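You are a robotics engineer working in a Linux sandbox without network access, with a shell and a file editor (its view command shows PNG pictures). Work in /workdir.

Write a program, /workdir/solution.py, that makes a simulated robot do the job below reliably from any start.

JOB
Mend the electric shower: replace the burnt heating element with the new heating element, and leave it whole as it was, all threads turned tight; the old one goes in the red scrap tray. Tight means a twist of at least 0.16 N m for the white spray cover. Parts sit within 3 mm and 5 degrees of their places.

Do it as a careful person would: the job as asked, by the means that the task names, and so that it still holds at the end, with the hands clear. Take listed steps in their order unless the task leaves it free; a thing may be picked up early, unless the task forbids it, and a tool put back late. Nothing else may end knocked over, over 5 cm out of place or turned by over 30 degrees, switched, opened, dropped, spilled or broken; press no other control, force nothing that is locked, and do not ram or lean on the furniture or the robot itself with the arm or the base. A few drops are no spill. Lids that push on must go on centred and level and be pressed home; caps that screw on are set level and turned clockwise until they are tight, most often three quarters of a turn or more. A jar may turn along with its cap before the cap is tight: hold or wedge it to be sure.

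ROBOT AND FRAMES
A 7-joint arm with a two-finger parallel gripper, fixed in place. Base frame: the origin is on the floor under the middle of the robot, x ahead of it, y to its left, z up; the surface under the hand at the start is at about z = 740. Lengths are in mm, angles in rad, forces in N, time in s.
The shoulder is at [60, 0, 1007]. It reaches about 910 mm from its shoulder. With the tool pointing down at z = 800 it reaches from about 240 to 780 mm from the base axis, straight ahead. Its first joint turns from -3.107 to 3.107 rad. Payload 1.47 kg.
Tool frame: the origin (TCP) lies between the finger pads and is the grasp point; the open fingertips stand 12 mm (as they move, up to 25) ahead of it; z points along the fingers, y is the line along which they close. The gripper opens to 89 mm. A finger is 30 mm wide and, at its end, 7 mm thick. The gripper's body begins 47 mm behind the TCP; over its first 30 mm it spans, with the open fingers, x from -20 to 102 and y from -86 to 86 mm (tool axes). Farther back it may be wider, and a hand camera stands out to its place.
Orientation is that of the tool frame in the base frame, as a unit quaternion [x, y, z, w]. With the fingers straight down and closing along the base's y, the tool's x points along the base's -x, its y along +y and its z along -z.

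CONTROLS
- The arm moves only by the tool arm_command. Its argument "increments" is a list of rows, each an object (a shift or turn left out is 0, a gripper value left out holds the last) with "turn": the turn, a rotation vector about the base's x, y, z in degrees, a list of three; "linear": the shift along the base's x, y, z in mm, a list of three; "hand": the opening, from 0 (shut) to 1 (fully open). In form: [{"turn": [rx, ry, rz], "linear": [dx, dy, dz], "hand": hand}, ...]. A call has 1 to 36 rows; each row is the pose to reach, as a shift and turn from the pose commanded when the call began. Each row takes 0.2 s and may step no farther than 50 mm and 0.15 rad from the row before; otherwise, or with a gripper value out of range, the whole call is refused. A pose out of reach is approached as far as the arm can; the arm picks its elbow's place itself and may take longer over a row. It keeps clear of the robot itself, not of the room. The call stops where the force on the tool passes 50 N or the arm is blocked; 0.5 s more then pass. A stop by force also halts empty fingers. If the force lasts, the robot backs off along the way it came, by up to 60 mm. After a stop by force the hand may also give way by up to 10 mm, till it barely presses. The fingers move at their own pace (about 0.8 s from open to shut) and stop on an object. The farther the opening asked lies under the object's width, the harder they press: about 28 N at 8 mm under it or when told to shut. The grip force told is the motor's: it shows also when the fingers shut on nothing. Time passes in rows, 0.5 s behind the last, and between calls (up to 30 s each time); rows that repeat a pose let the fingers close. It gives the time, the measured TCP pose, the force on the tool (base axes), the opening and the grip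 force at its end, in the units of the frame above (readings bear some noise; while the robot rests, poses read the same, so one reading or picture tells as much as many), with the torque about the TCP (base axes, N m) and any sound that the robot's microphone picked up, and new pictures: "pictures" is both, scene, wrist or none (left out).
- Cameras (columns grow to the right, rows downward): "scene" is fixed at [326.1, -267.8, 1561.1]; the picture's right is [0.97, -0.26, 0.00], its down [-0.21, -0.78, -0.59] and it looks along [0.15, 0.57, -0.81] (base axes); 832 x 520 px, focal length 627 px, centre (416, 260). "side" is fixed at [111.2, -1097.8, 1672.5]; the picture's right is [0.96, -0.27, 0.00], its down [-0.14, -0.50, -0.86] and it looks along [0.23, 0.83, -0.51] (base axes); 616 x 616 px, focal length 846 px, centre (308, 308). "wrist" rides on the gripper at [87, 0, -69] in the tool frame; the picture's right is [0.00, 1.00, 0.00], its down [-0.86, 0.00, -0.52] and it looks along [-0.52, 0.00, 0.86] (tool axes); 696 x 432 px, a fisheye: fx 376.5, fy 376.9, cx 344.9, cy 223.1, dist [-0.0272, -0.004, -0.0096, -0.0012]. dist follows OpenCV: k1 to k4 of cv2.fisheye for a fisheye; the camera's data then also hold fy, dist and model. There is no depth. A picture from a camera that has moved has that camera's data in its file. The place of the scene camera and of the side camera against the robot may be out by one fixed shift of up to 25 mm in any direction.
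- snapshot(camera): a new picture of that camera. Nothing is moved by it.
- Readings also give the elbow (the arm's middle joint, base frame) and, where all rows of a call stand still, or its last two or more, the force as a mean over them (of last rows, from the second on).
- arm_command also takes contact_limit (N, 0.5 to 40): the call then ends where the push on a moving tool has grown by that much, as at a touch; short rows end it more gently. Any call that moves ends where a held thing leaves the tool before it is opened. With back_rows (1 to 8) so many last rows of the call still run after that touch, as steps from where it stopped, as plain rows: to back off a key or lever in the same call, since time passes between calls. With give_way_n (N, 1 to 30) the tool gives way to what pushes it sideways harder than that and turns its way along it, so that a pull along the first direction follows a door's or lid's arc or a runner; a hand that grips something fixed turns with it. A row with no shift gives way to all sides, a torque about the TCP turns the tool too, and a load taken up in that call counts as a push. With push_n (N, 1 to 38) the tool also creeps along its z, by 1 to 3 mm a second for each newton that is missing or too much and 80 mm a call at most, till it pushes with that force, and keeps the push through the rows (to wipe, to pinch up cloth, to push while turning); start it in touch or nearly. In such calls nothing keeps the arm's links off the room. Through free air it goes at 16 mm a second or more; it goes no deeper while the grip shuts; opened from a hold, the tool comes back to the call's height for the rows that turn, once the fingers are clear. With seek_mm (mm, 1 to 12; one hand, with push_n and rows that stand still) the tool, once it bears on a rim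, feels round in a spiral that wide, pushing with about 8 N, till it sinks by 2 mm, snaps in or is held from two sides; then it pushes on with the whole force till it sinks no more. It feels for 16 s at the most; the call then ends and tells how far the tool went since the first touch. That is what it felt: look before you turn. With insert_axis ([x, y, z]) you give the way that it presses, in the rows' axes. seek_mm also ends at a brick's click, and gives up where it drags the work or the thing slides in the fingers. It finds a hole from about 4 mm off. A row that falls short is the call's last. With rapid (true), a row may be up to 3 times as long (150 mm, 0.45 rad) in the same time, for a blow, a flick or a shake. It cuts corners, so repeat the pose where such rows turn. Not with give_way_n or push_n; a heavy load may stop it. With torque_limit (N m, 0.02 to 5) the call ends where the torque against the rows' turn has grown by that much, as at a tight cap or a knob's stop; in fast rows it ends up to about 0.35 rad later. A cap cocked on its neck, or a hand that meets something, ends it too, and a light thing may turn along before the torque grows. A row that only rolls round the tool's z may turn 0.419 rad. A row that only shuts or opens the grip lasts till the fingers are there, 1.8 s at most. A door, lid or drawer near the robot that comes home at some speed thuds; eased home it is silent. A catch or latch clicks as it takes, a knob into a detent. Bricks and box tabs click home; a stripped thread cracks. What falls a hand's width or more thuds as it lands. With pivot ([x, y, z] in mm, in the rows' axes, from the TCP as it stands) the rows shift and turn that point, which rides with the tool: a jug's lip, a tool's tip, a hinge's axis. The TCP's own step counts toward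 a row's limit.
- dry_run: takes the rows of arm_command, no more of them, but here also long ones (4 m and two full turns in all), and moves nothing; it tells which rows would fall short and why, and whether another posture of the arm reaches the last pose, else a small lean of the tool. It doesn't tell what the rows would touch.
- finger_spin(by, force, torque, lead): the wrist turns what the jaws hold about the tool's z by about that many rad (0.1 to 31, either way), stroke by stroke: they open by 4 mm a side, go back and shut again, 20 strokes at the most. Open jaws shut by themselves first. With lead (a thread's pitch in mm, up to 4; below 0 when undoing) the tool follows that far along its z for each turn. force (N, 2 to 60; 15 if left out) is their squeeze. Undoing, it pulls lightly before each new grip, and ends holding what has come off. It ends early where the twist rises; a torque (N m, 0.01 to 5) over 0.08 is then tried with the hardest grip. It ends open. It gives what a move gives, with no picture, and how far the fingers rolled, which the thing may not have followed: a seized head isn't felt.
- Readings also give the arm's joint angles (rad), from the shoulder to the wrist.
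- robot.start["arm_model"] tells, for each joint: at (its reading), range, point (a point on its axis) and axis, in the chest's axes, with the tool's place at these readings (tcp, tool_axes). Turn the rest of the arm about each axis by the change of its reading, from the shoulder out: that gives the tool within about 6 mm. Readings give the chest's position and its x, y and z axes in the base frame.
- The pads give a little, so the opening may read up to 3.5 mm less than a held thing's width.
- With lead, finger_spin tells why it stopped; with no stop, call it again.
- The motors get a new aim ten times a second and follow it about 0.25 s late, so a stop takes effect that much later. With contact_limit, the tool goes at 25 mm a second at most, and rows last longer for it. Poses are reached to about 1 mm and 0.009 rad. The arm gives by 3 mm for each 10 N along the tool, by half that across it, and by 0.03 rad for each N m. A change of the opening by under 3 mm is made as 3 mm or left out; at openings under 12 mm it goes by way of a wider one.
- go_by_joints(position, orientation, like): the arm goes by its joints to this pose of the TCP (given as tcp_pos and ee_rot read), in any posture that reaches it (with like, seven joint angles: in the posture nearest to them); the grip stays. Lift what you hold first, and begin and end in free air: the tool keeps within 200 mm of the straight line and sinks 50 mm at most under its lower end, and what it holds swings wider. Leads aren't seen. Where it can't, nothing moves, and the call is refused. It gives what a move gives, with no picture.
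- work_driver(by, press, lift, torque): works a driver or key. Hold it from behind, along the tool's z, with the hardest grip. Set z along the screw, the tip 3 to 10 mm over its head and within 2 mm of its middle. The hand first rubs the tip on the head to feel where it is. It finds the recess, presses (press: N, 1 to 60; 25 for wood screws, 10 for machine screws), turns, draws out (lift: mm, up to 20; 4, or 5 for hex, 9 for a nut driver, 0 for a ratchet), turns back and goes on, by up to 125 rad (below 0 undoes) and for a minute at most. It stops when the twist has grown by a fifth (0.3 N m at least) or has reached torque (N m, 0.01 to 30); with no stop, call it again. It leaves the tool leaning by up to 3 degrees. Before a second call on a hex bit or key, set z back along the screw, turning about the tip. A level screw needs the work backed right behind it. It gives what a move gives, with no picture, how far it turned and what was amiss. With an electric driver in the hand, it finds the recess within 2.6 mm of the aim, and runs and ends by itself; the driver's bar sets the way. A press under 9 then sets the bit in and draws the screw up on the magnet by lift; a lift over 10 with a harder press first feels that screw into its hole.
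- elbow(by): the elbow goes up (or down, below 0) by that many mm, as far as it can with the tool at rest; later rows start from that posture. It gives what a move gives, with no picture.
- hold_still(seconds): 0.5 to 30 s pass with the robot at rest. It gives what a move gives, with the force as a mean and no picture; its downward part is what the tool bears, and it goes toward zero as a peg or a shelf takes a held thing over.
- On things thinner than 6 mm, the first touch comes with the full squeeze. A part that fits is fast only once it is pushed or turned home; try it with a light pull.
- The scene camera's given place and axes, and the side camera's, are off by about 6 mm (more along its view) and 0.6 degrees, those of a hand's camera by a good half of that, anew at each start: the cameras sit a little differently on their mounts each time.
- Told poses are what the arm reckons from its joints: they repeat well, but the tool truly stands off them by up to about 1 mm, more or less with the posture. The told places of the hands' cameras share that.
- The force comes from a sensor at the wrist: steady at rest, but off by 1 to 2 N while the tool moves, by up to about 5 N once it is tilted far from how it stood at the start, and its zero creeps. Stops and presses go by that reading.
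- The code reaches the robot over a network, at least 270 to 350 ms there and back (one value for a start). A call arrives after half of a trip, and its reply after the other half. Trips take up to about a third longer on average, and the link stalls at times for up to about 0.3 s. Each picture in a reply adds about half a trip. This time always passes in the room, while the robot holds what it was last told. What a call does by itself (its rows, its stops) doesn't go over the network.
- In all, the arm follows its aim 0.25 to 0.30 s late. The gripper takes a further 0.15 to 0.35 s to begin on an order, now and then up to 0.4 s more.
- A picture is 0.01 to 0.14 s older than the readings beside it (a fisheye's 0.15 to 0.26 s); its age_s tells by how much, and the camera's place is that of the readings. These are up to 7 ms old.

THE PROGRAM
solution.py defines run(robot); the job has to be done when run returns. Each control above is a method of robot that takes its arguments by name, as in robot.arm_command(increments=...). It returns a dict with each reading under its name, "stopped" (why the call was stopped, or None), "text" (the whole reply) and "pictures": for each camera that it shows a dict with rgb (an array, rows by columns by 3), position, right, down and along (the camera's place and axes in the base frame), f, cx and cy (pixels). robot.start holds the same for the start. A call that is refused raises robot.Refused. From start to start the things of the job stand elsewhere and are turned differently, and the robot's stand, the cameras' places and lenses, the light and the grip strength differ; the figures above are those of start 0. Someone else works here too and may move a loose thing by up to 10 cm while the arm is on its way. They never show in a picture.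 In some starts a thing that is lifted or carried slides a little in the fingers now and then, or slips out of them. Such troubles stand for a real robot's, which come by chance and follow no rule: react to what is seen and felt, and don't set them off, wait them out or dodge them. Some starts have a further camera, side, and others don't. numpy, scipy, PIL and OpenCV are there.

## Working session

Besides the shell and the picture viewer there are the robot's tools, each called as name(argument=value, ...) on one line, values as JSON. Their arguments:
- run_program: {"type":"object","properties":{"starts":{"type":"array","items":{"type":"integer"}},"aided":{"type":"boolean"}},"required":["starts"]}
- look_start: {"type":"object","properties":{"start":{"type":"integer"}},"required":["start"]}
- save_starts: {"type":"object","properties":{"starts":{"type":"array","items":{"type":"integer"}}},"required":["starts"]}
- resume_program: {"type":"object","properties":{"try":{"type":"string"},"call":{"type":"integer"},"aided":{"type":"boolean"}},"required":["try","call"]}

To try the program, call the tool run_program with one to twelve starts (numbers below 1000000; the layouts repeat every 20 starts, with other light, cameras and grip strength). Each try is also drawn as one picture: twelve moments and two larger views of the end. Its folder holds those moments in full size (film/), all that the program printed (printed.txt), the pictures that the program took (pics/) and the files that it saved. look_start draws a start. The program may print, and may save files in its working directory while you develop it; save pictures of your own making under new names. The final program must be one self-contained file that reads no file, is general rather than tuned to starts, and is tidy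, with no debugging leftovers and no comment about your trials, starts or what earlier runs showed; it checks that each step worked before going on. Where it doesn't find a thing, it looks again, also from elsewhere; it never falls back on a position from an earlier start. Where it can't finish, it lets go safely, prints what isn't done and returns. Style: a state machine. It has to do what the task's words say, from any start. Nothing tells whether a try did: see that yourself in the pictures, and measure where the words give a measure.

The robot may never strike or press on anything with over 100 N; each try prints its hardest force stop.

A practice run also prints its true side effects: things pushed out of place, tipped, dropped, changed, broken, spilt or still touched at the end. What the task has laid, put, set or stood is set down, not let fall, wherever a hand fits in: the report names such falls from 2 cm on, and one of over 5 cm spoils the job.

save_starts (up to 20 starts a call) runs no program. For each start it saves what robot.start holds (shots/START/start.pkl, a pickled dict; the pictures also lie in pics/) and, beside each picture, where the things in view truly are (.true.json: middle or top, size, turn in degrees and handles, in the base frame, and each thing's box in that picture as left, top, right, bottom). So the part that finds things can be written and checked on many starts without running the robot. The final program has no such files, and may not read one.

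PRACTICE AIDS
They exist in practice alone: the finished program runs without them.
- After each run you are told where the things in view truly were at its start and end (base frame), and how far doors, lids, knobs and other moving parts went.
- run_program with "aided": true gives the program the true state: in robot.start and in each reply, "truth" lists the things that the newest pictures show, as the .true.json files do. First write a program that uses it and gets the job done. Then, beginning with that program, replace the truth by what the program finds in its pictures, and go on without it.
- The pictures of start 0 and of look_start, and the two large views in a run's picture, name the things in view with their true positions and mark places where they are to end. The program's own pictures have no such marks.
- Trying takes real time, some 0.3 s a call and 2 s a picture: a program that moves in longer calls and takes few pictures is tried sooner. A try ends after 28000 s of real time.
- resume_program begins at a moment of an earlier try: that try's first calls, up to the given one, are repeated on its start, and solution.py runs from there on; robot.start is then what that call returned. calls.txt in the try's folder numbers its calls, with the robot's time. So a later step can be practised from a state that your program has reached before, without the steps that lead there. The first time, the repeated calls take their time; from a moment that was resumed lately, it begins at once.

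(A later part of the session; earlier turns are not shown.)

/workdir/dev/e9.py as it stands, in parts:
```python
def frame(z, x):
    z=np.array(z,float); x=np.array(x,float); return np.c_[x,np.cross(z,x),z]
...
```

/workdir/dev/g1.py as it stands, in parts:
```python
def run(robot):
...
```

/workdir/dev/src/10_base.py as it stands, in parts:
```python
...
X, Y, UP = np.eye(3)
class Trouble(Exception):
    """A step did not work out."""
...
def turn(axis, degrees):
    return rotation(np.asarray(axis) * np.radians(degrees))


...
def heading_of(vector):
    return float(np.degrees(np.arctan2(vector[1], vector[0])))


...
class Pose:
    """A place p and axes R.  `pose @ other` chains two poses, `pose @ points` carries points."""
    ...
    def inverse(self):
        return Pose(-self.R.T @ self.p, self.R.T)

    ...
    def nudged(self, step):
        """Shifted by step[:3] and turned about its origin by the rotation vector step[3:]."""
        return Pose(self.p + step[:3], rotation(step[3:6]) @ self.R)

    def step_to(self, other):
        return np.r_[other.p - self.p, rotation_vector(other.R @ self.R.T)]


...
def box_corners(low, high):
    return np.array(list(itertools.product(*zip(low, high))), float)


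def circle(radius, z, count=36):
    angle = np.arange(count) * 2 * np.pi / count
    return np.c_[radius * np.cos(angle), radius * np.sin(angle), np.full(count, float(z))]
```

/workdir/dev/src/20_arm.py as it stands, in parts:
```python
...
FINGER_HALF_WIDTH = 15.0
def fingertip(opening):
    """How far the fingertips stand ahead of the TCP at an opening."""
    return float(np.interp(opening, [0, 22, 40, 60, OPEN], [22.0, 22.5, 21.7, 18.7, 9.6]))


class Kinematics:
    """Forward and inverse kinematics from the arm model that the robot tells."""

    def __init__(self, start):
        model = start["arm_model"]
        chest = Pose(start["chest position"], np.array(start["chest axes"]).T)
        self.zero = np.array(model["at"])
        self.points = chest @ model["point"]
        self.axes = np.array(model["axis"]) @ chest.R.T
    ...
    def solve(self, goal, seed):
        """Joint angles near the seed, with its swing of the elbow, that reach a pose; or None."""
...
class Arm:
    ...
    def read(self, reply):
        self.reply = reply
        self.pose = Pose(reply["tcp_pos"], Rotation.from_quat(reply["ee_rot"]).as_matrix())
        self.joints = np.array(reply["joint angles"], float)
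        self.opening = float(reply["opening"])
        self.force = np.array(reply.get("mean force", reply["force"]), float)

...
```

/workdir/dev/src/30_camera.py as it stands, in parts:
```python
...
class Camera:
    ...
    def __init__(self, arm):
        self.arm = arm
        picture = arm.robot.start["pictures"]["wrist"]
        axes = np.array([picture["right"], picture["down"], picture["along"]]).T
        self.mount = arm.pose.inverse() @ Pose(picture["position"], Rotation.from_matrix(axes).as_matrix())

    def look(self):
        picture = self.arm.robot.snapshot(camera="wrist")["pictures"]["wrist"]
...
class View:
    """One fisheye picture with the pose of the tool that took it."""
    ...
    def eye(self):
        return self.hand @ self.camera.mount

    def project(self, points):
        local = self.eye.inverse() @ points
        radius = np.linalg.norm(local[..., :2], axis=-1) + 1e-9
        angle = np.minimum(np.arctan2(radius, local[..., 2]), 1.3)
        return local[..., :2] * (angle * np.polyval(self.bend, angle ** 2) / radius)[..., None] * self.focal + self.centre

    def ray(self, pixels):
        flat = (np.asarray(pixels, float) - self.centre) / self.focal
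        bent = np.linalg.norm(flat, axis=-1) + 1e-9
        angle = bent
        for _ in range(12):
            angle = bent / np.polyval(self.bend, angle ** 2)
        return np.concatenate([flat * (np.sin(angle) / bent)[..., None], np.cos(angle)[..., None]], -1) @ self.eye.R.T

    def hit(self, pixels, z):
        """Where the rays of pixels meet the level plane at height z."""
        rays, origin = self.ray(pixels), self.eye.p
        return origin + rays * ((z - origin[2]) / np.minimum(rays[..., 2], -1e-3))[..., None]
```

View /workdir/tmp/a.png

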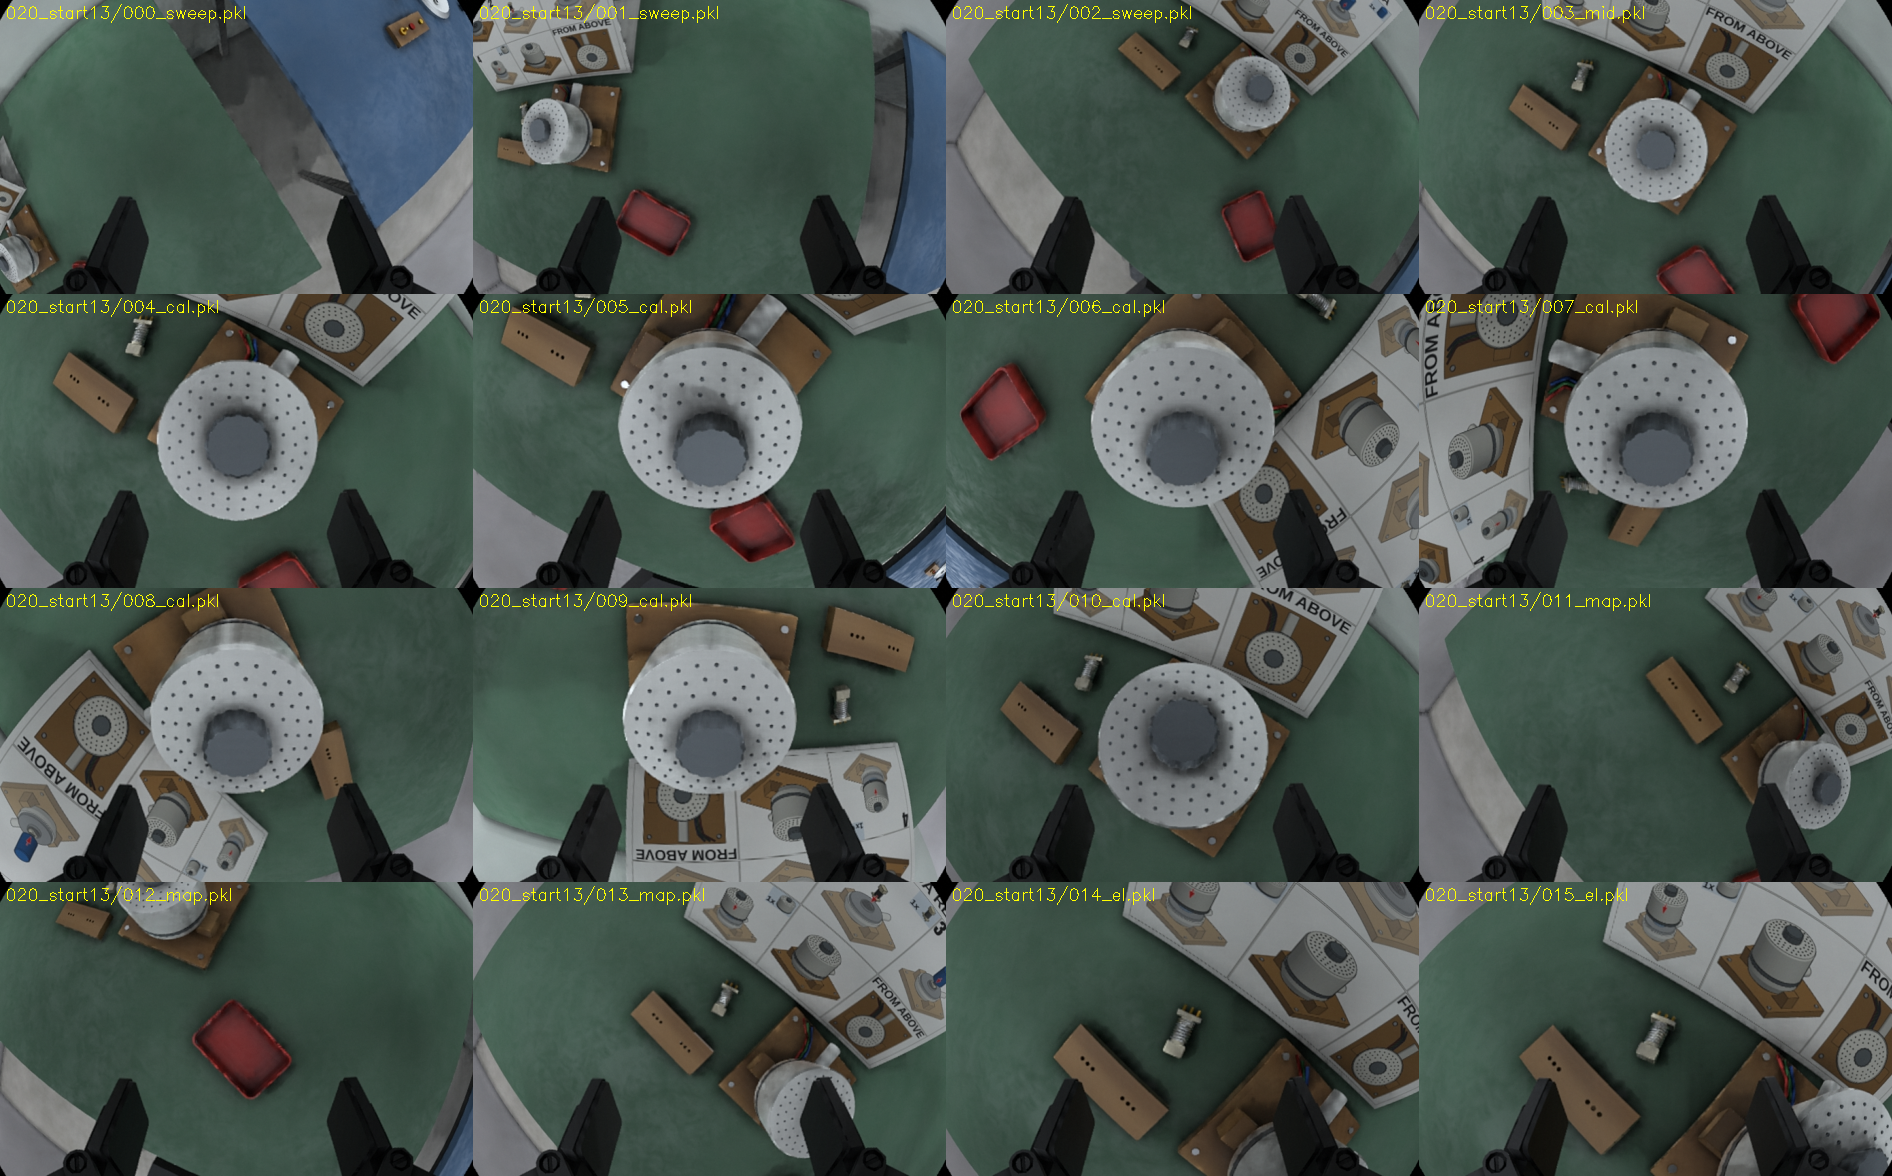

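```bash
cd /workdir/dev; cat > off.py <<'E'
"""offline loader"""
import glob, pickle, os, sys, time
for f in sorted(glob.glob('/workdir/dev/src/*.py')): exec(compile(open(f).read(), f, 'exec'))
np.set_printoptions(precision=2, suppress=True, linewidth=170)
LAY=pickle.load(open('/workdir/dev/layouts.pkl','rb'))
class FakeCam(Camera):
    def __init__(s): pass
def load(run, pat='*', cam=None):
    out=[]; fs=sorted(glob.glob(f'/workdir/runs/{run}/[0-9]*_{pat}.pkl')) if isinstance(pat,str) else [glob.glob(f'/workdir/runs/{run}/{i:03d}_*.pkl')[0] for i in pat]
    for f in fs:
        d=pickle.load(open(f,'rb'))
        if cam is None:
            cam=FakeCam(); cam.mount=Pose(*d['mount'])
            cam.tint=d.get('tint')
            if cam.tint is None and 'table_tint' in globals(): cam.tint=table_tint(pickle.load(open(f'/workdir/shots/{int(run.split("start")[1])%20}/start.pkl','rb'))['pictures']['wrist']['rgb'])
        v=View(d['pic'],Pose(d['p'],d['R']),d['opening'],cam); v.d=d; v.name=os.path.basename(f)[:-4]
        v.truth={t['name']:t for t in d['truth'] or [] if 'centre' in t}; out.append(v)
    return out
RUNS=sorted([os.path.basename(f) for f in glob.glob('/workdir/runs/019_*')+glob.glob('/workdir/runs/020_*')],key=lambda s:int(s.split('start')[1]))
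def save(ims,cols,out='a',scale=1):
    ims=[np.dstack([i]*3) if i.ndim==2 else i for i in ims]
    ims=[cv2.resize(np.clip(i,0,255).astype(np.uint8),None,fx=scale,fy=scale,interpolation=cv2.INTER_AREA if scale<1 else cv2.INTER_CUBIC) for i in ims]
    H=max(i.shape[0] for i in ims); W=max(i.shape[1] for i in ims)
    ims=[cv2.copyMakeBorder(i,0,H-i.shape[0],0,W-i.shape[1],0) for i in ims]
    while len(ims)%cols: ims.append(ims[0]*0)
    cv2.imwrite(f'/workdir/tmp/{out}.png',np.vstack([np.hstack(ims[i:i+cols]) for i in range(0,len(ims),cols)])[:,:,::-1])
E
cat > c1.py <<'E'
from off import *
def uv(rgb):
    l=np.log(cv2.GaussianBlur(rgb.astype(np.float32),(0,0),1.0)+4); return np.dstack([l[...,0]-l[...,1],l[...,2]-l[...,1],l.mean(2)])
for r in RUNS:
    s=int(r.split('start')[1]); V=load(r); L=LAY[s]
    T=[]
    for v in V:
        a=uv(v.rgb).reshape(-1,3); m=(a[:,0]<-0.15)&(a[:,1]<0.05)&(a[:,2]>3.3); T.append(np.median(a[m],0)); 
    T=np.array(T); t=np.median(T,0)
    def at(P,tags):
        o=[]
        for v in V:
            if v.name[4:] in tags:
                p=v.project(np.array(P,float)); p=p.round().astype(int)
                if 5<p[0]<690 and 5<p[1]<280: o.append(uv(v.rgb)[p[1],p[0]]-t)
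        return np.median(o,0) if o else None
    c=np.array(L['white spray cover']['centre']); tr=L['red scrap tray']; tr=np.array(tr.get('top',tr.get('centre')))
    print(s,'tint',t,'sd',T.std(0),'white',at([c[0]+42,c[1],880],['mid','cal']),'knob',at([c[0],c[1],897],['mid','cal']),'wood',at([510,c[1]+190,758],['map','mid','el']),'red',at([tr[0],tr[1],744],['map','sweep']))
E
python3 c1.py
```

```text
0 tint [-0.22 -0.2   4.06] sd [0.01 0.   0.06] white [0.24 0.16 0.76] knob [0.19 0.22 0.11] wood [ 0.48 -0.14  0.16] red None
1 tint [-0.22 -0.16  4.28] sd [0.   0.   0.06] white [0.23 0.15 0.75] knob [0.19 0.21 0.19] wood [ 0.47 -0.14  0.21] red [1.06 0.15 0.02]
2 tint [-0.19 -0.2   4.28] sd [0.   0.   0.06] white [0.23 0.16 0.77] knob [0.19 0.22 0.17] wood [ 0.48 -0.14  0.14] red [ 1.22  0.13 -0.14]
3 tint [-0.21 -0.16  4.35] sd [0.01 0.   0.05] white [0.23 0.16 0.75] knob [0.19 0.21 0.18] wood [ 0.47 -0.13  0.14] red [0.94 0.16 0.02]
4 tint [-0.21 -0.19  4.09] sd [0.01 0.   0.05] white [0.24 0.16 0.76] knob [0.2  0.21 0.16] wood [ 0.49 -0.19  0.1 ] red [1.04 0.16 0.03]
5 tint [-0.18 -0.19  4.15] sd [0.   0.   0.05] white [0.24 0.16 0.77] knob [0.2  0.22 0.16] wood [ 0.48 -0.18  0.15] red [ 1.19  0.13 -0.14]
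7 tint [-0.22 -0.15  4.24] sd [0.   0.   0.04] white [0.24 0.15 0.8 ] knob [0.2  0.22 0.17] wood [ 0.48 -0.14  0.16] red [ 1.2   0.13 -0.22]
8 tint [-0.25 -0.16  4.28] sd [0.01 0.   0.06] white [0.23 0.16 0.61] knob [0.19 0.21 0.14] wood [ 0.47 -0.15  0.16] red [ 1.3   0.1  -0.23]
9 tint [-0.32 -0.08  4.26] sd [0.   0.   0.06] white [0.24 0.15 0.79] knob [0.19 0.21 0.18] wood [ 0.48 -0.14  0.16] red [ 1.3   0.12 -0.25]
10 tint [-0.26 -0.08  4.51] sd [0.   0.   0.07] white [0.24 0.15 0.71] knob [0.19 0.21 0.2 ] wood [ 0.47 -0.14  0.2 ] red [ 0.93  0.16 -0.04]
12 tint [-0.22 -0.1   4.14] sd [0.   0.   0.06] white [0.24 0.15 0.8 ] knob [0.2  0.21 0.14] wood [ 0.48 -0.15  0.15] red [ 1.05  0.15 -0.02]
13 tint [-0.27 -0.14  4.29] sd [0.01 0.   0.05] white [0.23 0.15 0.74] knob [0.19 0.21 0.21] wood [ 0.48 -0.16  0.16] red [ 1.08  0.15 -0.12]
15 tint [-0.22 -0.23  4.31] sd [0.01 0.   0.06] white [0.24 0.16 0.74] knob [0.19 0.22 0.13] wood [ 0.48 -0.14  0.1 ] red [ 1.1   0.14 -0.06]
16 tint [-0.19 -0.25  4.05] sd [0.   0.   0.06] white [0.24 0.16 0.7 ] knob [0.2  0.22 0.15] wood [ 0.49 -0.18  0.12] red [ 1.14  0.13 -0.13]
```

```bash
cd /workdir/dev; cat >> src/30_camera.py <<'E'
    def sample(self, image, pixels, outside=0.0):
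        """Values of a picture-sized array at pixels."""
        return ndimage.map_coordinates(image, [pixels[..., 1], pixels[..., 0]], order=1, cval=outside)

    @cached_property
    def colour(self):
        """Redness, blueness and brightness of each pixel, as logarithms, 0 on the table."""
        return np.moveaxis(log_colour(self.rgb) - self.camera.tint, 2, 0)


def log_colour(rgb):
    level = np.log(cv2.GaussianBlur(rgb.astype(np.float32), (0, 0), 0.8) + 4)
    return np.dstack([level[..., 0] - level[..., 1], level[..., 2] - level[..., 1], level.mean(2)])


def table_tint(rgb):
    """The commonest colour of a picture taken over the table."""
    colours = log_colour(rgb)[::3, ::3].reshape(-1, 3)
    colours = colours[(colours[:, 2] > 3.3) & (colours[:, 0] < -0.05)]
    tint = np.median(colours, axis=0)
    for reach in (0.15, 0.08):
        tint = np.median(colours[np.linalg.norm(colours[:, :2] - tint[:2], axis=1) < reach], axis=0)
    return tint

E
cat > c2.py <<'E'
from off import *
ims=[]
for r in RUNS:
    s=int(r.split('start')[1]); V=load(r,'el'); L=LAY[s]
    if s not in (1,3,7,10,13,16): continue
    v=V[0]; p=v.project(np.array(L['new heating element']['centre'])).astype(int); sl=(slice(p[1]-55,p[1]+55),slice(p[0]-55,p[0]+55))
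    u,w,l=v.colour
    ims+= [v.rgb[sl]*1.5]+[cv2.applyColorMap(np.clip((a[sl]-lo)/(hi-lo)*255,0,255).astype(np.uint8),cv2.COLORMAP_JET)[:,:,::-1] for a,lo,hi in ((u,-.1,.7),(w,-.8,.4),(l,-1,1))]
save(ims,8,scale=2.1)
E
python3 c2.py
```

```text
(no output)
```

View /workdir/tmp/a.png

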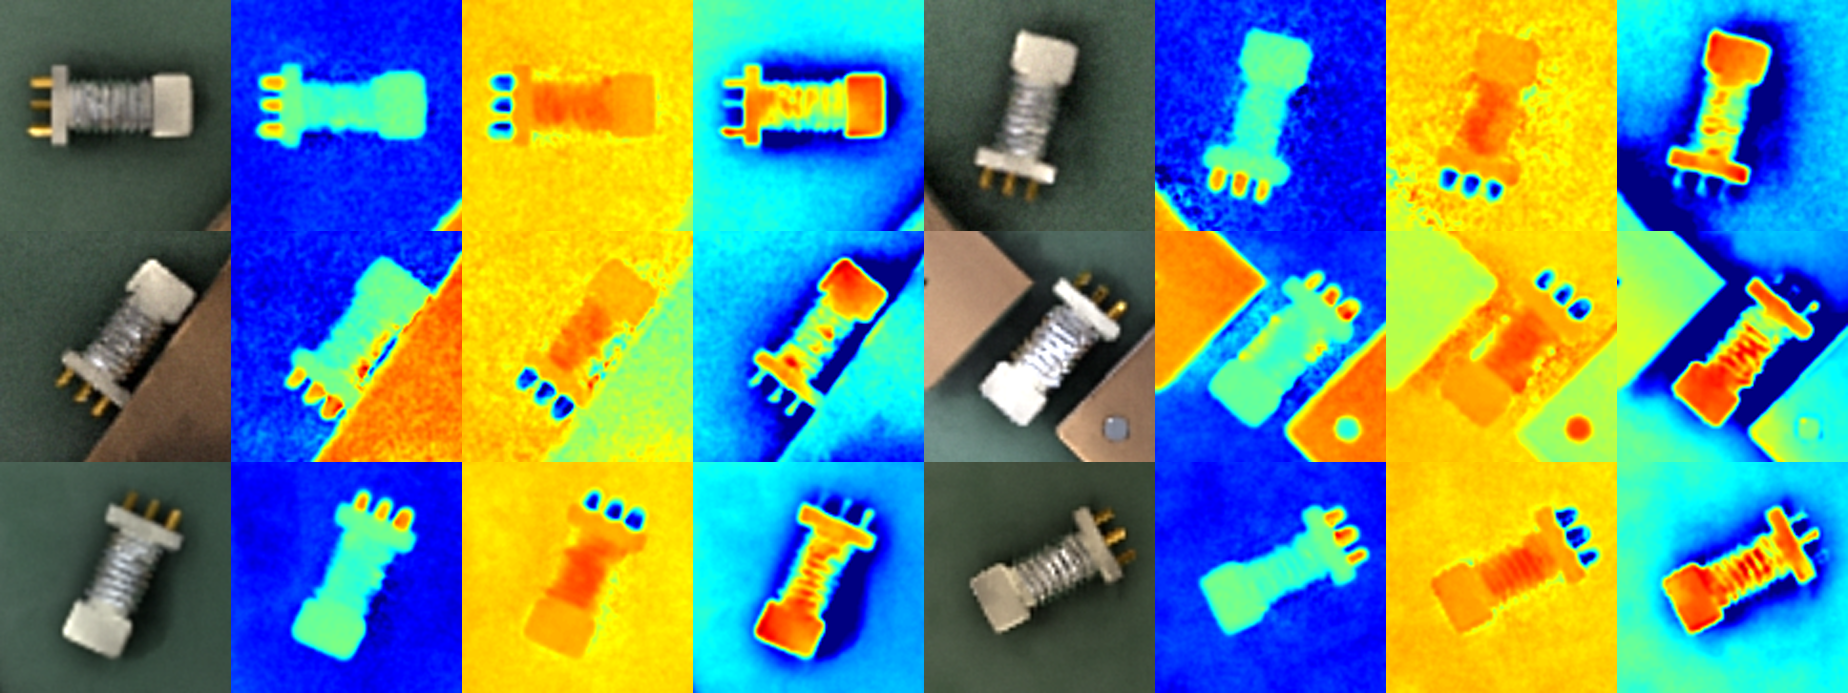

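```bash
cd /workdir/dev; python3 - <<'E'
import re
s=open('src/30_camera.py').read()
s=s.replace('''Rotation.from_matrix(axes).as_matrix())
''','''Rotation.from_matrix(axes).as_matrix())
        self.tint = table_tint(picture["rgb"])
''')
a=s.index('    def sample(')
b=s.index('def log_colour')
s=s[:a]+'''    def resample(self, image, points):
        """A picture-sized array as seen at a grid of points; 0 outside the picture."""
        return cv2.remap(image, self.project(points).astype(np.float32), None, cv2.INTER_LINEAR)

    @cached_property
    def colour(self):
        """Redness, blueness and brightness of each pixel, as logarithms, 0 on the table."""
        return np.moveaxis(log_colour(self.rgb) - self.camera.tint, 2, 0)

    @cached_property
    def kinds(self):
        """How much each pixel looks like each material, from 0 to 1."""
        red, blue, light = self.colour
        neutral = ramp(red, 0.08, 0.18) * ramp(red, 0.42, 0.34) * ramp(blue, -0.2, -0.05)
        return {"table": ramp(red, 0.17, 0.11) * ramp(abs(blue), 0.24, 0.16) * ramp(light, -1.5, -1.2),
                "pale": neutral * ramp(light, -0.45, 0.05),
                "white": neutral * ramp(light, 0.3, 0.5),
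                "brass": ramp(blue, -0.22, -0.5) * ramp(red, 0.15, 0.3),
                "wood": ramp(red, 0.2, 0.38) * ramp(red, 0.85, 0.7) * ramp(blue, 0.04, -0.06),
                "red": ramp(red, 0.45, 0.75) * ramp(blue, -0.15, -0.05),
                "blue": ramp(blue, 0.28, 0.46) * ramp(red, 0.15, 0.05)}

    @cached_property
    def clear(self):
        """1 on the pixels that neither the fingers nor the rim of the lens hide."""
        rows, columns = np.indices(self.rgb.shape[:2])
        mask = (np.hypot(columns - self.centre[0], rows - self.centre[1]) < 0.95 * self.focal[0]).astype(np.float32)
        for low, high in finger_boxes(self.opening):
            outline = self.project(self.hand @ box_corners(low - 0.7, high + 0.7))
            cv2.fillConvexPoly(mask, cv2.convexHull(outline.round().astype(np.int32)), 0.0)
        return mask


def ramp(value, zero, one):
    return np.clip((value - zero) / (one - zero), 0, 1).astype(np.float32)


'''+s[b:]
s=s.replace('''    def hit(self, pixels, z):
        """Where the rays of pixels meet the level plane at height z."""
        rays, origin = self.ray(pixels), self.eye.p
        return origin + rays * ((z - origin[2]) / np.minimum(rays[..., 2], -1e-3))[..., None]
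''','''    def hit(self, pixels, frame):
        """Where the rays of pixels meet the xy plane of a frame from above, in that frame."""
        rays, origin = self.ray(pixels) @ frame.R, frame.inverse() @ self.eye.p
        return origin - rays * (origin[2] / np.minimum(rays[..., 2], -1e-3))[..., None]
''')
open('src/30_camera.py','w').write(s)
s=open('src/20_arm.py').read()
s=s.replace('''class Kinematics:''','''def finger_boxes(opening):
    """Boxes (low corner, high corner) in the tool frame that hold the fingers and their links."""
    tip, inner = fingertip(opening), opening / 2
    steps = [(0, 7, 0, 17), (0, 11, 17, 40), (0, 17, 40, 50), (0, 30, 50, 60)]
    return [(np.array([-FINGER_HALF_WIDTH, min(ys), tip - back]), np.array([FINGER_HALF_WIDTH, max(ys), tip - front]))
            for near, far, front, back in steps
            for ys in ((inner + near, inner + far), (-inner - near, -inner - far))]


class Kinematics:''')
open('src/20_arm.py','w').write(s)
E
cat > src/40_vision.py <<'E'

# ---------------------------------------------------------------- finding things by their outlines

def cylinder(radius, bottom, top, y=0.0):
    return np.vstack([circle(radius, bottom), circle(radius, top)]) + y * Y


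class Shape:
    """A thing as convex parts, each with the material that it shows (None: any other).

    `lying` is its pose when it rests on a surface at the origin, turned to heading 0;
    `headings` are the turns about the vertical at which it looks different.
    """

    def __init__(self, name, parts, lying, headings):
        self.name, self.parts, self.lying, self.headings = name, parts, lying, headings
        self.kinds = sorted({kind for kind, _ in parts if kind})
        self.points = np.vstack([points for _, points in parts])
        self.radius = float(np.linalg.norm(self.points, axis=1).max())

    def paint(self, project, pose, size, eye):
        """The share of each material in each pixel of a square picture, as seen from the eye."""
        canvas = np.zeros((3 * size, 3 * size, 3), np.uint8)
        parts = [(kind, pose @ points) for kind, points in self.parts]
        for kind, points in sorted(parts, key=lambda part: -np.linalg.norm(part[1].mean(0) - eye)):
            outline = cv2.convexHull(((3 * project(points) + 1) * 16).round().astype(np.int32))
            cv2.fillConvexPoly(canvas, outline, [255 * (kind == other) for other in self.kinds], shift=4)
        shares = cv2.resize(canvas, (size, size), interpolation=cv2.INTER_AREA)
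        return shares[..., :len(self.kinds)].astype(np.float32) / 255


# The element's z runs from its pins to its head, its y along the row of pins.
ELEMENT_HALF, ELEMENT_RADIUS, HEAD_MIDDLE, HEAD_WIDTH, PIN_PITCH, PIN_LENGTH = 27.0, 9.0, 21.0, 20.0, 8.0, 8.0
ELEMENT = Shape("new heating element",
                [("pale", box_corners([-7, -10, 15], [7, 10, 27])), ("pale", cylinder(8.3, -14, 15)),
                 ("pale", box_corners([-7, -13, -19], [7, 13, -14]))]
                + [("brass", cylinder(1.6, -27, -19, y)) for y in (-PIN_PITCH, 0, PIN_PITCH)],
                Pose(ELEMENT_RADIUS * UP, turn(Y, -90)), range(0, 360, 15))
CUP_RADIUS, CUP_HEIGHT = 25.0, 62.0
CUP = Shape("blue cup", [("blue", cylinder(CUP_RADIUS, -CUP_HEIGHT / 2, CUP_HEIGHT / 2))],
            Pose(CUP_HEIGHT / 2 * UP), [0])
# The cover's origin lies in the plane of its outer ring of spray holes.
COVER_RADIUS, COVER_SKIRT, KNOB_RADIUS, KNOB_TOP = 56.5, 77.0, 20.0, 18.0
COVER = Shape("spray cover", [("white", cylinder(52, -1, 0)), (None, cylinder(KNOB_RADIUS, 2, KNOB_TOP))],
              Pose(COVER_SKIRT * UP), [0])
TRAY = Shape("scrap tray", [("red", box_corners([-64, -44, -14], [64, 44, 14]))], Pose(14 * UP), range(0, 180, 10))
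BOARD = Shape("element board", [("wood", box_corners([-65, -25, -9], [65, 25, 9]))], Pose(9 * UP), range(0, 180, 10))
# The shower's origin lies on its axis at the height of the table; its pipe points along its x.
BASE_PLATE = box_corners([-65, -85, 0], [105, 85, 16])
BASE_BLOCKS = box_corners([-18, -75, 16], [18, 75, 43])
BODY_TOP, SOCKET_TOP, COVER_SEAT = 70.0, 79.0, 139.0
BASE = Shape("shower", [("wood", BASE_PLATE), ("wood", BASE_BLOCKS), (None, cylinder(COVER_RADIUS, 35, COVER_SEAT))],
             Pose(0 * UP), range(0, 360, 6))

SLIDE = np.eye(6)[:2]
SHIFT = np.eye(6)[:3]


def swivel(axis, lever):
    """The turn about an axis that moves a point at that lever by 1 mm."""
    return np.r_[0, 0, 0, np.asarray(axis) / lever][None]


class Patch:
    """A straightened cut-out of a view round the place where a shape is expected."""

    def __init__(self, view, shape, centre, margin=14.0):
        self.shape, self.eye = shape, view.eye.p
        self.distance = np.linalg.norm(centre - self.eye)
        along = (centre - self.eye) / self.distance
        right = np.cross(view.eye.R[:, 1], along)
        right /= np.linalg.norm(right)
        self.axes = np.c_[right, np.cross(along, right), along]
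        self.scale = max(self.distance / view.focal[0], shape.radius / 70)
        self.size = int(2 * (shape.radius + margin) / self.scale)
        offsets = (np.moveaxis(np.indices((self.size, self.size))[::-1], 0, 2) - (self.size - 1) / 2) * self.scale
        grid = centre + offsets @ self.axes[:, :2].T
        self.clear = view.resample(view.clear, grid)[..., None]
        self.seen = np.dstack([view.resample(view.kinds[kind], grid) for kind in shape.kinds])

    def project(self, points):
        local = (points - self.eye) @ self.axes
        return local[:, :2] * self.distance / np.maximum(local[:, 2:], 10) / self.scale + (self.size - 1) / 2

    def painted(self, pose):
        return self.shape.paint(self.project, pose, self.size, self.eye)

    def mismatch(self, pose, blur):
        return cv2.GaussianBlur((self.painted(pose) - self.seen) * self.clear, (0, 0), blur).ravel()

    def overlap(self, pose):
        """Areas of the intersection and the union of the painted shape with what is seen near it."""
        painted = self.painted(pose)
        near = ndimage.maximum_filter(painted.max(2), 2 * int(4 / self.scale) + 1)[..., None] * self.clear
        return (np.minimum(painted, self.seen) * near).sum(), (np.maximum(painted, self.seen) * near).sum()


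def fit_shape(views, shape, guess, freedoms, stiffness=0.02, blurs=(5, 2.5, 1.2)):
    """Moves a shape from a guess along its freedoms till it covers what the views show.

    Gives the pose and how well it agrees, from 0 to 1.  The stiffness holds each freedom at the guess.
    """
    amounts, prior = np.zeros(len(freedoms)), np.diag(np.broadcast_to(stiffness, len(freedoms)))
    pose, patches = guess, []
    for blur in blurs:
        patches = [Patch(view, shape, pose.p) for view in views]
        probe = 0.5 * blur * min(patch.scale for patch in patches)

        def mismatch(at):
            return np.concatenate([patch.mismatch(guess.nudged(at @ freedoms), blur) for patch in patches])

        for _ in range(5):
            slopes = np.array([mismatch(amounts + step) - mismatch(amounts - step)
                               for step in probe * np.eye(len(freedoms))]) / (2 * probe)
            step = np.linalg.solve(slopes @ slopes.T + prior, -slopes @ mismatch(amounts) - prior @ amounts)
            amounts += np.clip(step, -6 * probe, 6 * probe)
            if np.abs(step).max() < 0.1 * probe:
                break
        pose = guess.nudged(amounts @ freedoms)
    shared, union = np.sum([patch.overlap(pose) for patch in patches], axis=0)
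    return pose, float(shared / max(union, 30.0))


def search(view, shape, surface, cell=2.0):
    """Places where a shape may lie on a surface (a grid of points), as (score, pose)."""
    top = max((shape.lying @ points)[:, 2].max() for kind, points in shape.parts if kind)
    grid = surface + 0.9 * top * UP
    clear = view.resample(view.clear, grid)
    seen = [view.resample(view.kinds[kind], grid) * clear for kind in shape.kinds]
    size = 2 * int(shape.radius / cell) + 13
    scores = []
    for heading in shape.headings:
        painted = shape.paint(lambda points: points[:, 1::-1] / cell + size // 2,
                              Pose(0 * UP, turn(UP, heading)) @ shape.lying, size, 1e4 * UP)
        score = 0.0
        for inside, image in zip(np.moveaxis(painted, 2, 0), seen):
            around = ndimage.maximum_filter(inside, 11) - ndimage.maximum_filter(inside, 3)
            weight = np.sqrt(inside.sum()) / np.sqrt(painted.sum((0, 1))).sum()
            score = score + weight * cv2.filter2D(image, -1, inside / inside.sum() - around / around.sum())
        scores.append(score)
    best = np.max(scores, axis=0)
    peaks = np.argwhere((best > 0.3) & (best == ndimage.maximum_filter(best, size // 2)))
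    return [(float(best[i, j]),
             Pose(surface[i, j], turn(UP, shape.headings[np.argmax([score[i, j] for score in scores])])) @ shape.lying)
            for i, j in peaks]


# ---------------------------------------------------------------- the cover's spray holes

RINGS = ((30.0, 2.0, 16), (38.0, 1.0, 22), (46.0, 0.0, 28))        # radius, height, holes
SPRAY_HOLES = np.vstack([circle(*ring) for ring in RINGS])


def dark_dots(view):
    """Middles of the small dark dots on a light ground, in pixels."""
    grey = cv2.GaussianBlur(view.rgb.astype(np.float32).mean(2), (0, 0), 1.0)
    ground = cv2.morphologyEx(grey, cv2.MORPH_CLOSE, cv2.getStructuringElement(cv2.MORPH_ELLIPSE, (13, 13)))
    depth = (ground - grey) / np.maximum(ground, 60) * view.clear
    labels, _ = ndimage.label(depth > 0.12)
    dots = []
    for label, window in enumerate(ndimage.find_objects(labels), 1):
        weight = np.where(labels[window] == label, depth[window] - 0.1, 0)
        if max(weight.shape) <= 15 and (weight > 0).sum() >= 4 and weight.max() > 0.08:
            row, column = ndimage.center_of_mass(weight)
            dots.append([window[1].start + column, window[0].start + row])
    return np.array(dots).reshape(-1, 2)


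def pair_holes(view, dots, pose, within):
    """The dots that lie within so many mm of a spray hole, and those holes."""
    gaps = np.linalg.norm(dots[:, None] - view.project(pose @ SPRAY_HOLES), axis=2)
    close = gaps.min(1) * np.linalg.norm(pose.p - view.eye.p) / view.focal[0] < within
    return dots[close], SPRAY_HOLES[gaps.argmin(1)[close]]


def fit_cover(view, guess, level=True):
    """The cover's pose from its spray holes near a guess, with the dots and holes that were paired; or None."""
    dots = dark_dots(view)
    dots = dots[np.linalg.norm(view.hit(dots, guess), axis=1) < 70]
    if len(dots) < 16:
        return None
    # First the axis, where most dots fall on the three rings; then the turn about it.
    shifts = np.array(list(itertools.product(np.arange(-14, 15.0), np.arange(-14, 15.0), [0])))
    radii = np.array([ring[0] for ring in RINGS])
    votes = []
    for rise in np.arange(-15, 16, 3.0):
        flat = view.hit(dots, guess @ Pose((rise + 1) * UP))
        off = np.abs(np.linalg.norm(flat - shifts[:, None], axis=2)[..., None] - radii).min(2)
        count = np.exp(-off ** 2).sum(1)
        votes.append((count.max(), *(shifts[count.argmax()] + rise * UP)))
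    pose = guess @ Pose(max(votes)[1:])
    pose = max((pose @ Pose(0 * UP, turn(UP, angle)) for angle in np.arange(0, 180, 1.0)),
               key=lambda turned: len(pair_holes(view, dots, turned, 1.6)[0]))
    freedoms = np.eye(6)[[0, 1, 2, 5]] if level else np.eye(6)
    for within in (3.0, 2.0, 1.0):
        pixels, holes = pair_holes(view, dots, pose, within)
        if len(pixels) < max(16, 0.55 * len(dots)):
            return None
        fit = least_squares(lambda x: (view.project(pose.nudged(x @ freedoms) @ holes) - pixels).ravel(),
                            np.zeros(len(freedoms)), loss="soft_l1", f_scale=0.5, x_scale="jac")
        pose = pose.nudged(fit.x @ freedoms)
    return pose, pixels, holes


def calibrate(camera, views, guess):
    """Corrects the camera's place on the tool from several views of the cover, and gives the cover's pose."""
    told, sightings = camera.mount, []
    for view in views:
        found = fit_cover(view, guess)
        if found:
            pose, pixels, holes = found
            if sightings and pose.R[:, 0] @ sightings[0][1].R[:, 0] < 0:    # the holes repeat after half a turn
                holes = holes * [-1, -1, 1]
            sightings.append((view, pose, pixels, holes))
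    if len(sightings) < len(views) - 1:
        raise Trouble("the spray holes were not seen from enough sides")
    start = sightings[0][1]

    def cover(x):
        return start.nudged(np.r_[x[:3], 0, 0, x[3]])

    def errors(x):
        camera.mount = told.nudged(x[4:])
        misses = [(view.project(cover(x) @ holes) - pixels).ravel() for view, _, pixels, holes in sightings]
        return np.concatenate(misses + [x[4:7] / 10, x[7:] / 0.02])

    fit = least_squares(errors, np.zeros(10), loss="soft_l1", f_scale=0.5, x_scale="jac")
    if np.median(np.abs(errors(fit.x))) > 1.5:
        camera.mount = told
        raise Trouble("the views of the cover disagree")
    return cover(fit.x)

E
cat > c3.py <<'E'
from off import *
gx,gy=np.meshgrid(np.arange(150,950,2.),np.arange(-800,900,2.),indexing='ij'); S=np.dstack([gx,gy,0*gx+740])
for r in RUNS:
    s=int(r.split('start')[1]); V=load(r); L=LAY[s]; t0=time.time(); c=np.array(L['white spray cover']['centre'])
    C=sorted([x for v in V[:3] for x in search(v,COVER,S+62*UP)],key=lambda x:-x[0])
    print(s,[(round(a,2),(p.p-c)[:2].round().tolist()) for a,p in C[:5]],round(time.time()-t0,1))
    f=fit_cover(V[3],C[0][1]); 
    if f is None: print('  FAIL mid'); continue
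    cam=V[0].camera; m0=cam.mount
    cal=[v for v in V if v.name.endswith('cal')]
    P=calibrate(cam,cal,f[0])
    print('   mid',len(f[1]),f[0].p-c,'cal',P.p-c,round(heading_of(P.R[:,0])%180,1),'fix',m0.step_to(cam.mount)*[1,1,1,57.3,57.3,57.3],'per view',np.array([fit_cover(v,P)[0].p-P.p for v in V[3:11]]).std(0),round(time.time()-t0,1))
E
python3 c3.py
```

```text
0 [(0.7, [2.0, 6.0]), (0.51, [6.0, -4.0]), (0.44, [4.0, 20.0]), (0.36, [-274.0, -636.0]), (0.35, [378.0, -126.0])] 0.3
   mid 66 [ 1.09  2.45 33.64] cal [ 0.1  -0.54 28.82] 90.6 fix [-4.49 -0.44  3.25 -0.6   0.15 -0.57] per view [0.18 0.23 0.17] 1.7
1 [(0.6, [6.0, 4.0]), (0.59, [4.0, 12.0]), (0.38, [194.0, -110.0]), (0.37, [324.0, -592.0]), (0.37, [212.0, 14.0])] 0.2
   mid 50 [ 2.1   3.89 30.81] cal [ 0.66  0.36 29.63] 91.0 fix [-3.75  0.3  -0.33 -0.1   0.16 -1.15] per view [0.44 0.38 0.27] 1.7
2 [(0.72, [-2.0, 0.0]), (0.51, [6.0, -6.0]), (0.49, [-6.0, 0.0]), (0.37, [-190.0, -670.0]), (0.37, [-362.0, 68.0])] 0.2
   mid 46 [-1.02 -2.51 26.43] cal [ 0.14 -0.12 29.54] 90.2 fix [ 2.15 -1.12 -1.67 -0.    0.22  0.13] per view [0.14 0.1  0.31] 1.6
3 [(0.55, [0.0, 16.0]), (0.51, [2.0, 4.0]), (0.37, [-354.0, -858.0]), (0.33, [220.0, 34.0]), (0.33, [322.0, -608.0])] 0.2
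   mid 49 [-2.09  3.14 31.38] cal [-0.25 -0.18 28.74] 90.3 fix [-2.71  1.55  2.28 -0.28  0.23 -0.63] per view [0.25 0.08 0.32] 1.8
4 [(0.6, [4.0, -6.0]), (0.59, [4.0, 0.0]), (0.48, [164.0, 420.0]), (0.35, [190.0, 494.0]), (0.34, [258.0, 258.0])] 0.2
   mid 50 [ 2.93  0.77 30.75] cal [ 0.35 -0.02 29.47] 90.4 fix [-3.47  0.57 -0.1  -0.26  0.42 -0.26] per view [0.29 0.4  0.21] 1.8
5 [(0.69, [6.0, -2.0]), (0.57, [8.0, -2.0]), (0.53, [4.0, -4.0]), (0.38, [208.0, 32.0]), (0.36, [246.0, 90.0])] 0.2
   mid 66 [ 6.65 -2.67 26.16] cal [ 0.26  0.01 29.26] 89.6 fix [-2.71 -4.72 -5.24 -0.    0.2   0.17] per view [0.23 0.13 0.21] 1.8
7 [(0.65, [4.0, 0.0]), (0.58, [6.0, -2.0]), (0.38, [-364.0, 22.0]), (0.37, [-10.0, -66.0]), (0.36, [122.0, 282.0])] 0.2
   mid 50 [ 4.2   0.07 26.75] cal [-0.1  -0.06 29.51] 88.9 fix [-3.33  0.26 -4.36  0.16  0.29  1.1 ] per view [0.21 0.32 0.3 ] 1.8
8 [(0.64, [-4.0, -4.0]), (0.56, [4.0, -12.0]), (0.38, [320.0, -594.0]), (0.37, [-360.0, -800.0]), (0.32, [-366.0, 142.0])] 0.2
   mid 50 [-1.94 -9.26 27.1 ] cal [ 0.12 -1.01 28.03] 89.1 fix [ 5.43 -3.16  2.16  0.45  0.13  0.5 ] per view [0.15 0.24 0.17] 1.7
9 [(0.69, [0.0, 0.0]), (0.62, [4.0, 6.0]), (0.56, [2.0, -4.0]), (0.36, [314.0, 246.0]), (0.36, [378.0, -348.0])] 0.2
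   mid 65 [ 0.93 -0.29 29.17] cal [ 0.08 -0.11 29.5 ] 90.7 fix [-0.2  -1.67  0.83 -0.06 -0.15 -0.89] per view [0.53 0.53 0.77] 1.6
10 [(0.62, [2.0, 2.0]), (0.51, [10.0, -4.0]), (0.42, [-364.0, -32.0]), (0.36, [150.0, 210.0]), (0.34, [200.0, 190.0])] 0.2
   mid 66 [ 2.71 -3.56 32.59] cal [-0.08 -1.09 28.18] 89.0 fix [-2.76 -0.86  3.68  0.16  0.    1.25] per view [0.16 0.35 0.28] 1.8
12 [(0.69, [0.0, 0.0]), (0.57, [6.0, -4.0]), (0.49, [-188.0, -670.0]), (0.45, [0.0, -4.0]), (0.4, [-364.0, 70.0])] 0.2
   mid 49 [ 0.35 -0.79 25.95] cal [-0.55  0.08 28.68] 90.2 fix [ 0.35  1.68 -2.15  0.56  0.15  0.09] per view [0.15 0.12 0.33] 1.6
13 [(0.59, [2.0, 8.0]), (0.5, [10.0, 0.0]), (0.38, [-364.0, -30.0]), (0.32, [-368.0, 138.0]), (0.32, [-354.0, -804.0])] 0.2
   mid 50 [ 2.98 -0.04 32.77] cal [-0.08 -0.09 29.09] 90.5 fix [-3.74 -1.98  2.06 -0.01  0.08 -0.2 ] per view [0.29 0.15 0.16] 1.8
15 [(0.62, [0.0, 4.0]), (0.58, [6.0, -4.0]), (0.41, [-114.0, -582.0]), (0.39, [208.0, 252.0]), (0.39, [-364.0, 20.0])] 0.2
   mid 65 [ 0.4  -1.43 29.3 ] cal [-0.12  0.1  29.12] 90.6 fix [ 0.41 -2.22  0.69 -0.04  0.07 -0.65] per view [0.4  0.23 0.18] 1.7
16 [(0.62, [6.0, 4.0]), (0.47, [-190.0, -674.0]), (0.44, [12.0, -8.0]), (0.39, [6.0, 4.0]), (0.39, [-364.0, 72.0])] 0.2
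   mid 66 [ 4.66 -2.47 32.24] cal [ 0.3  -0.28 30.22] 91.1 fix [-4.92 -6.14  0.39  0.18  0.25 -1.7 ] per view [0.24 0.3  0.3 ] 1.7
```

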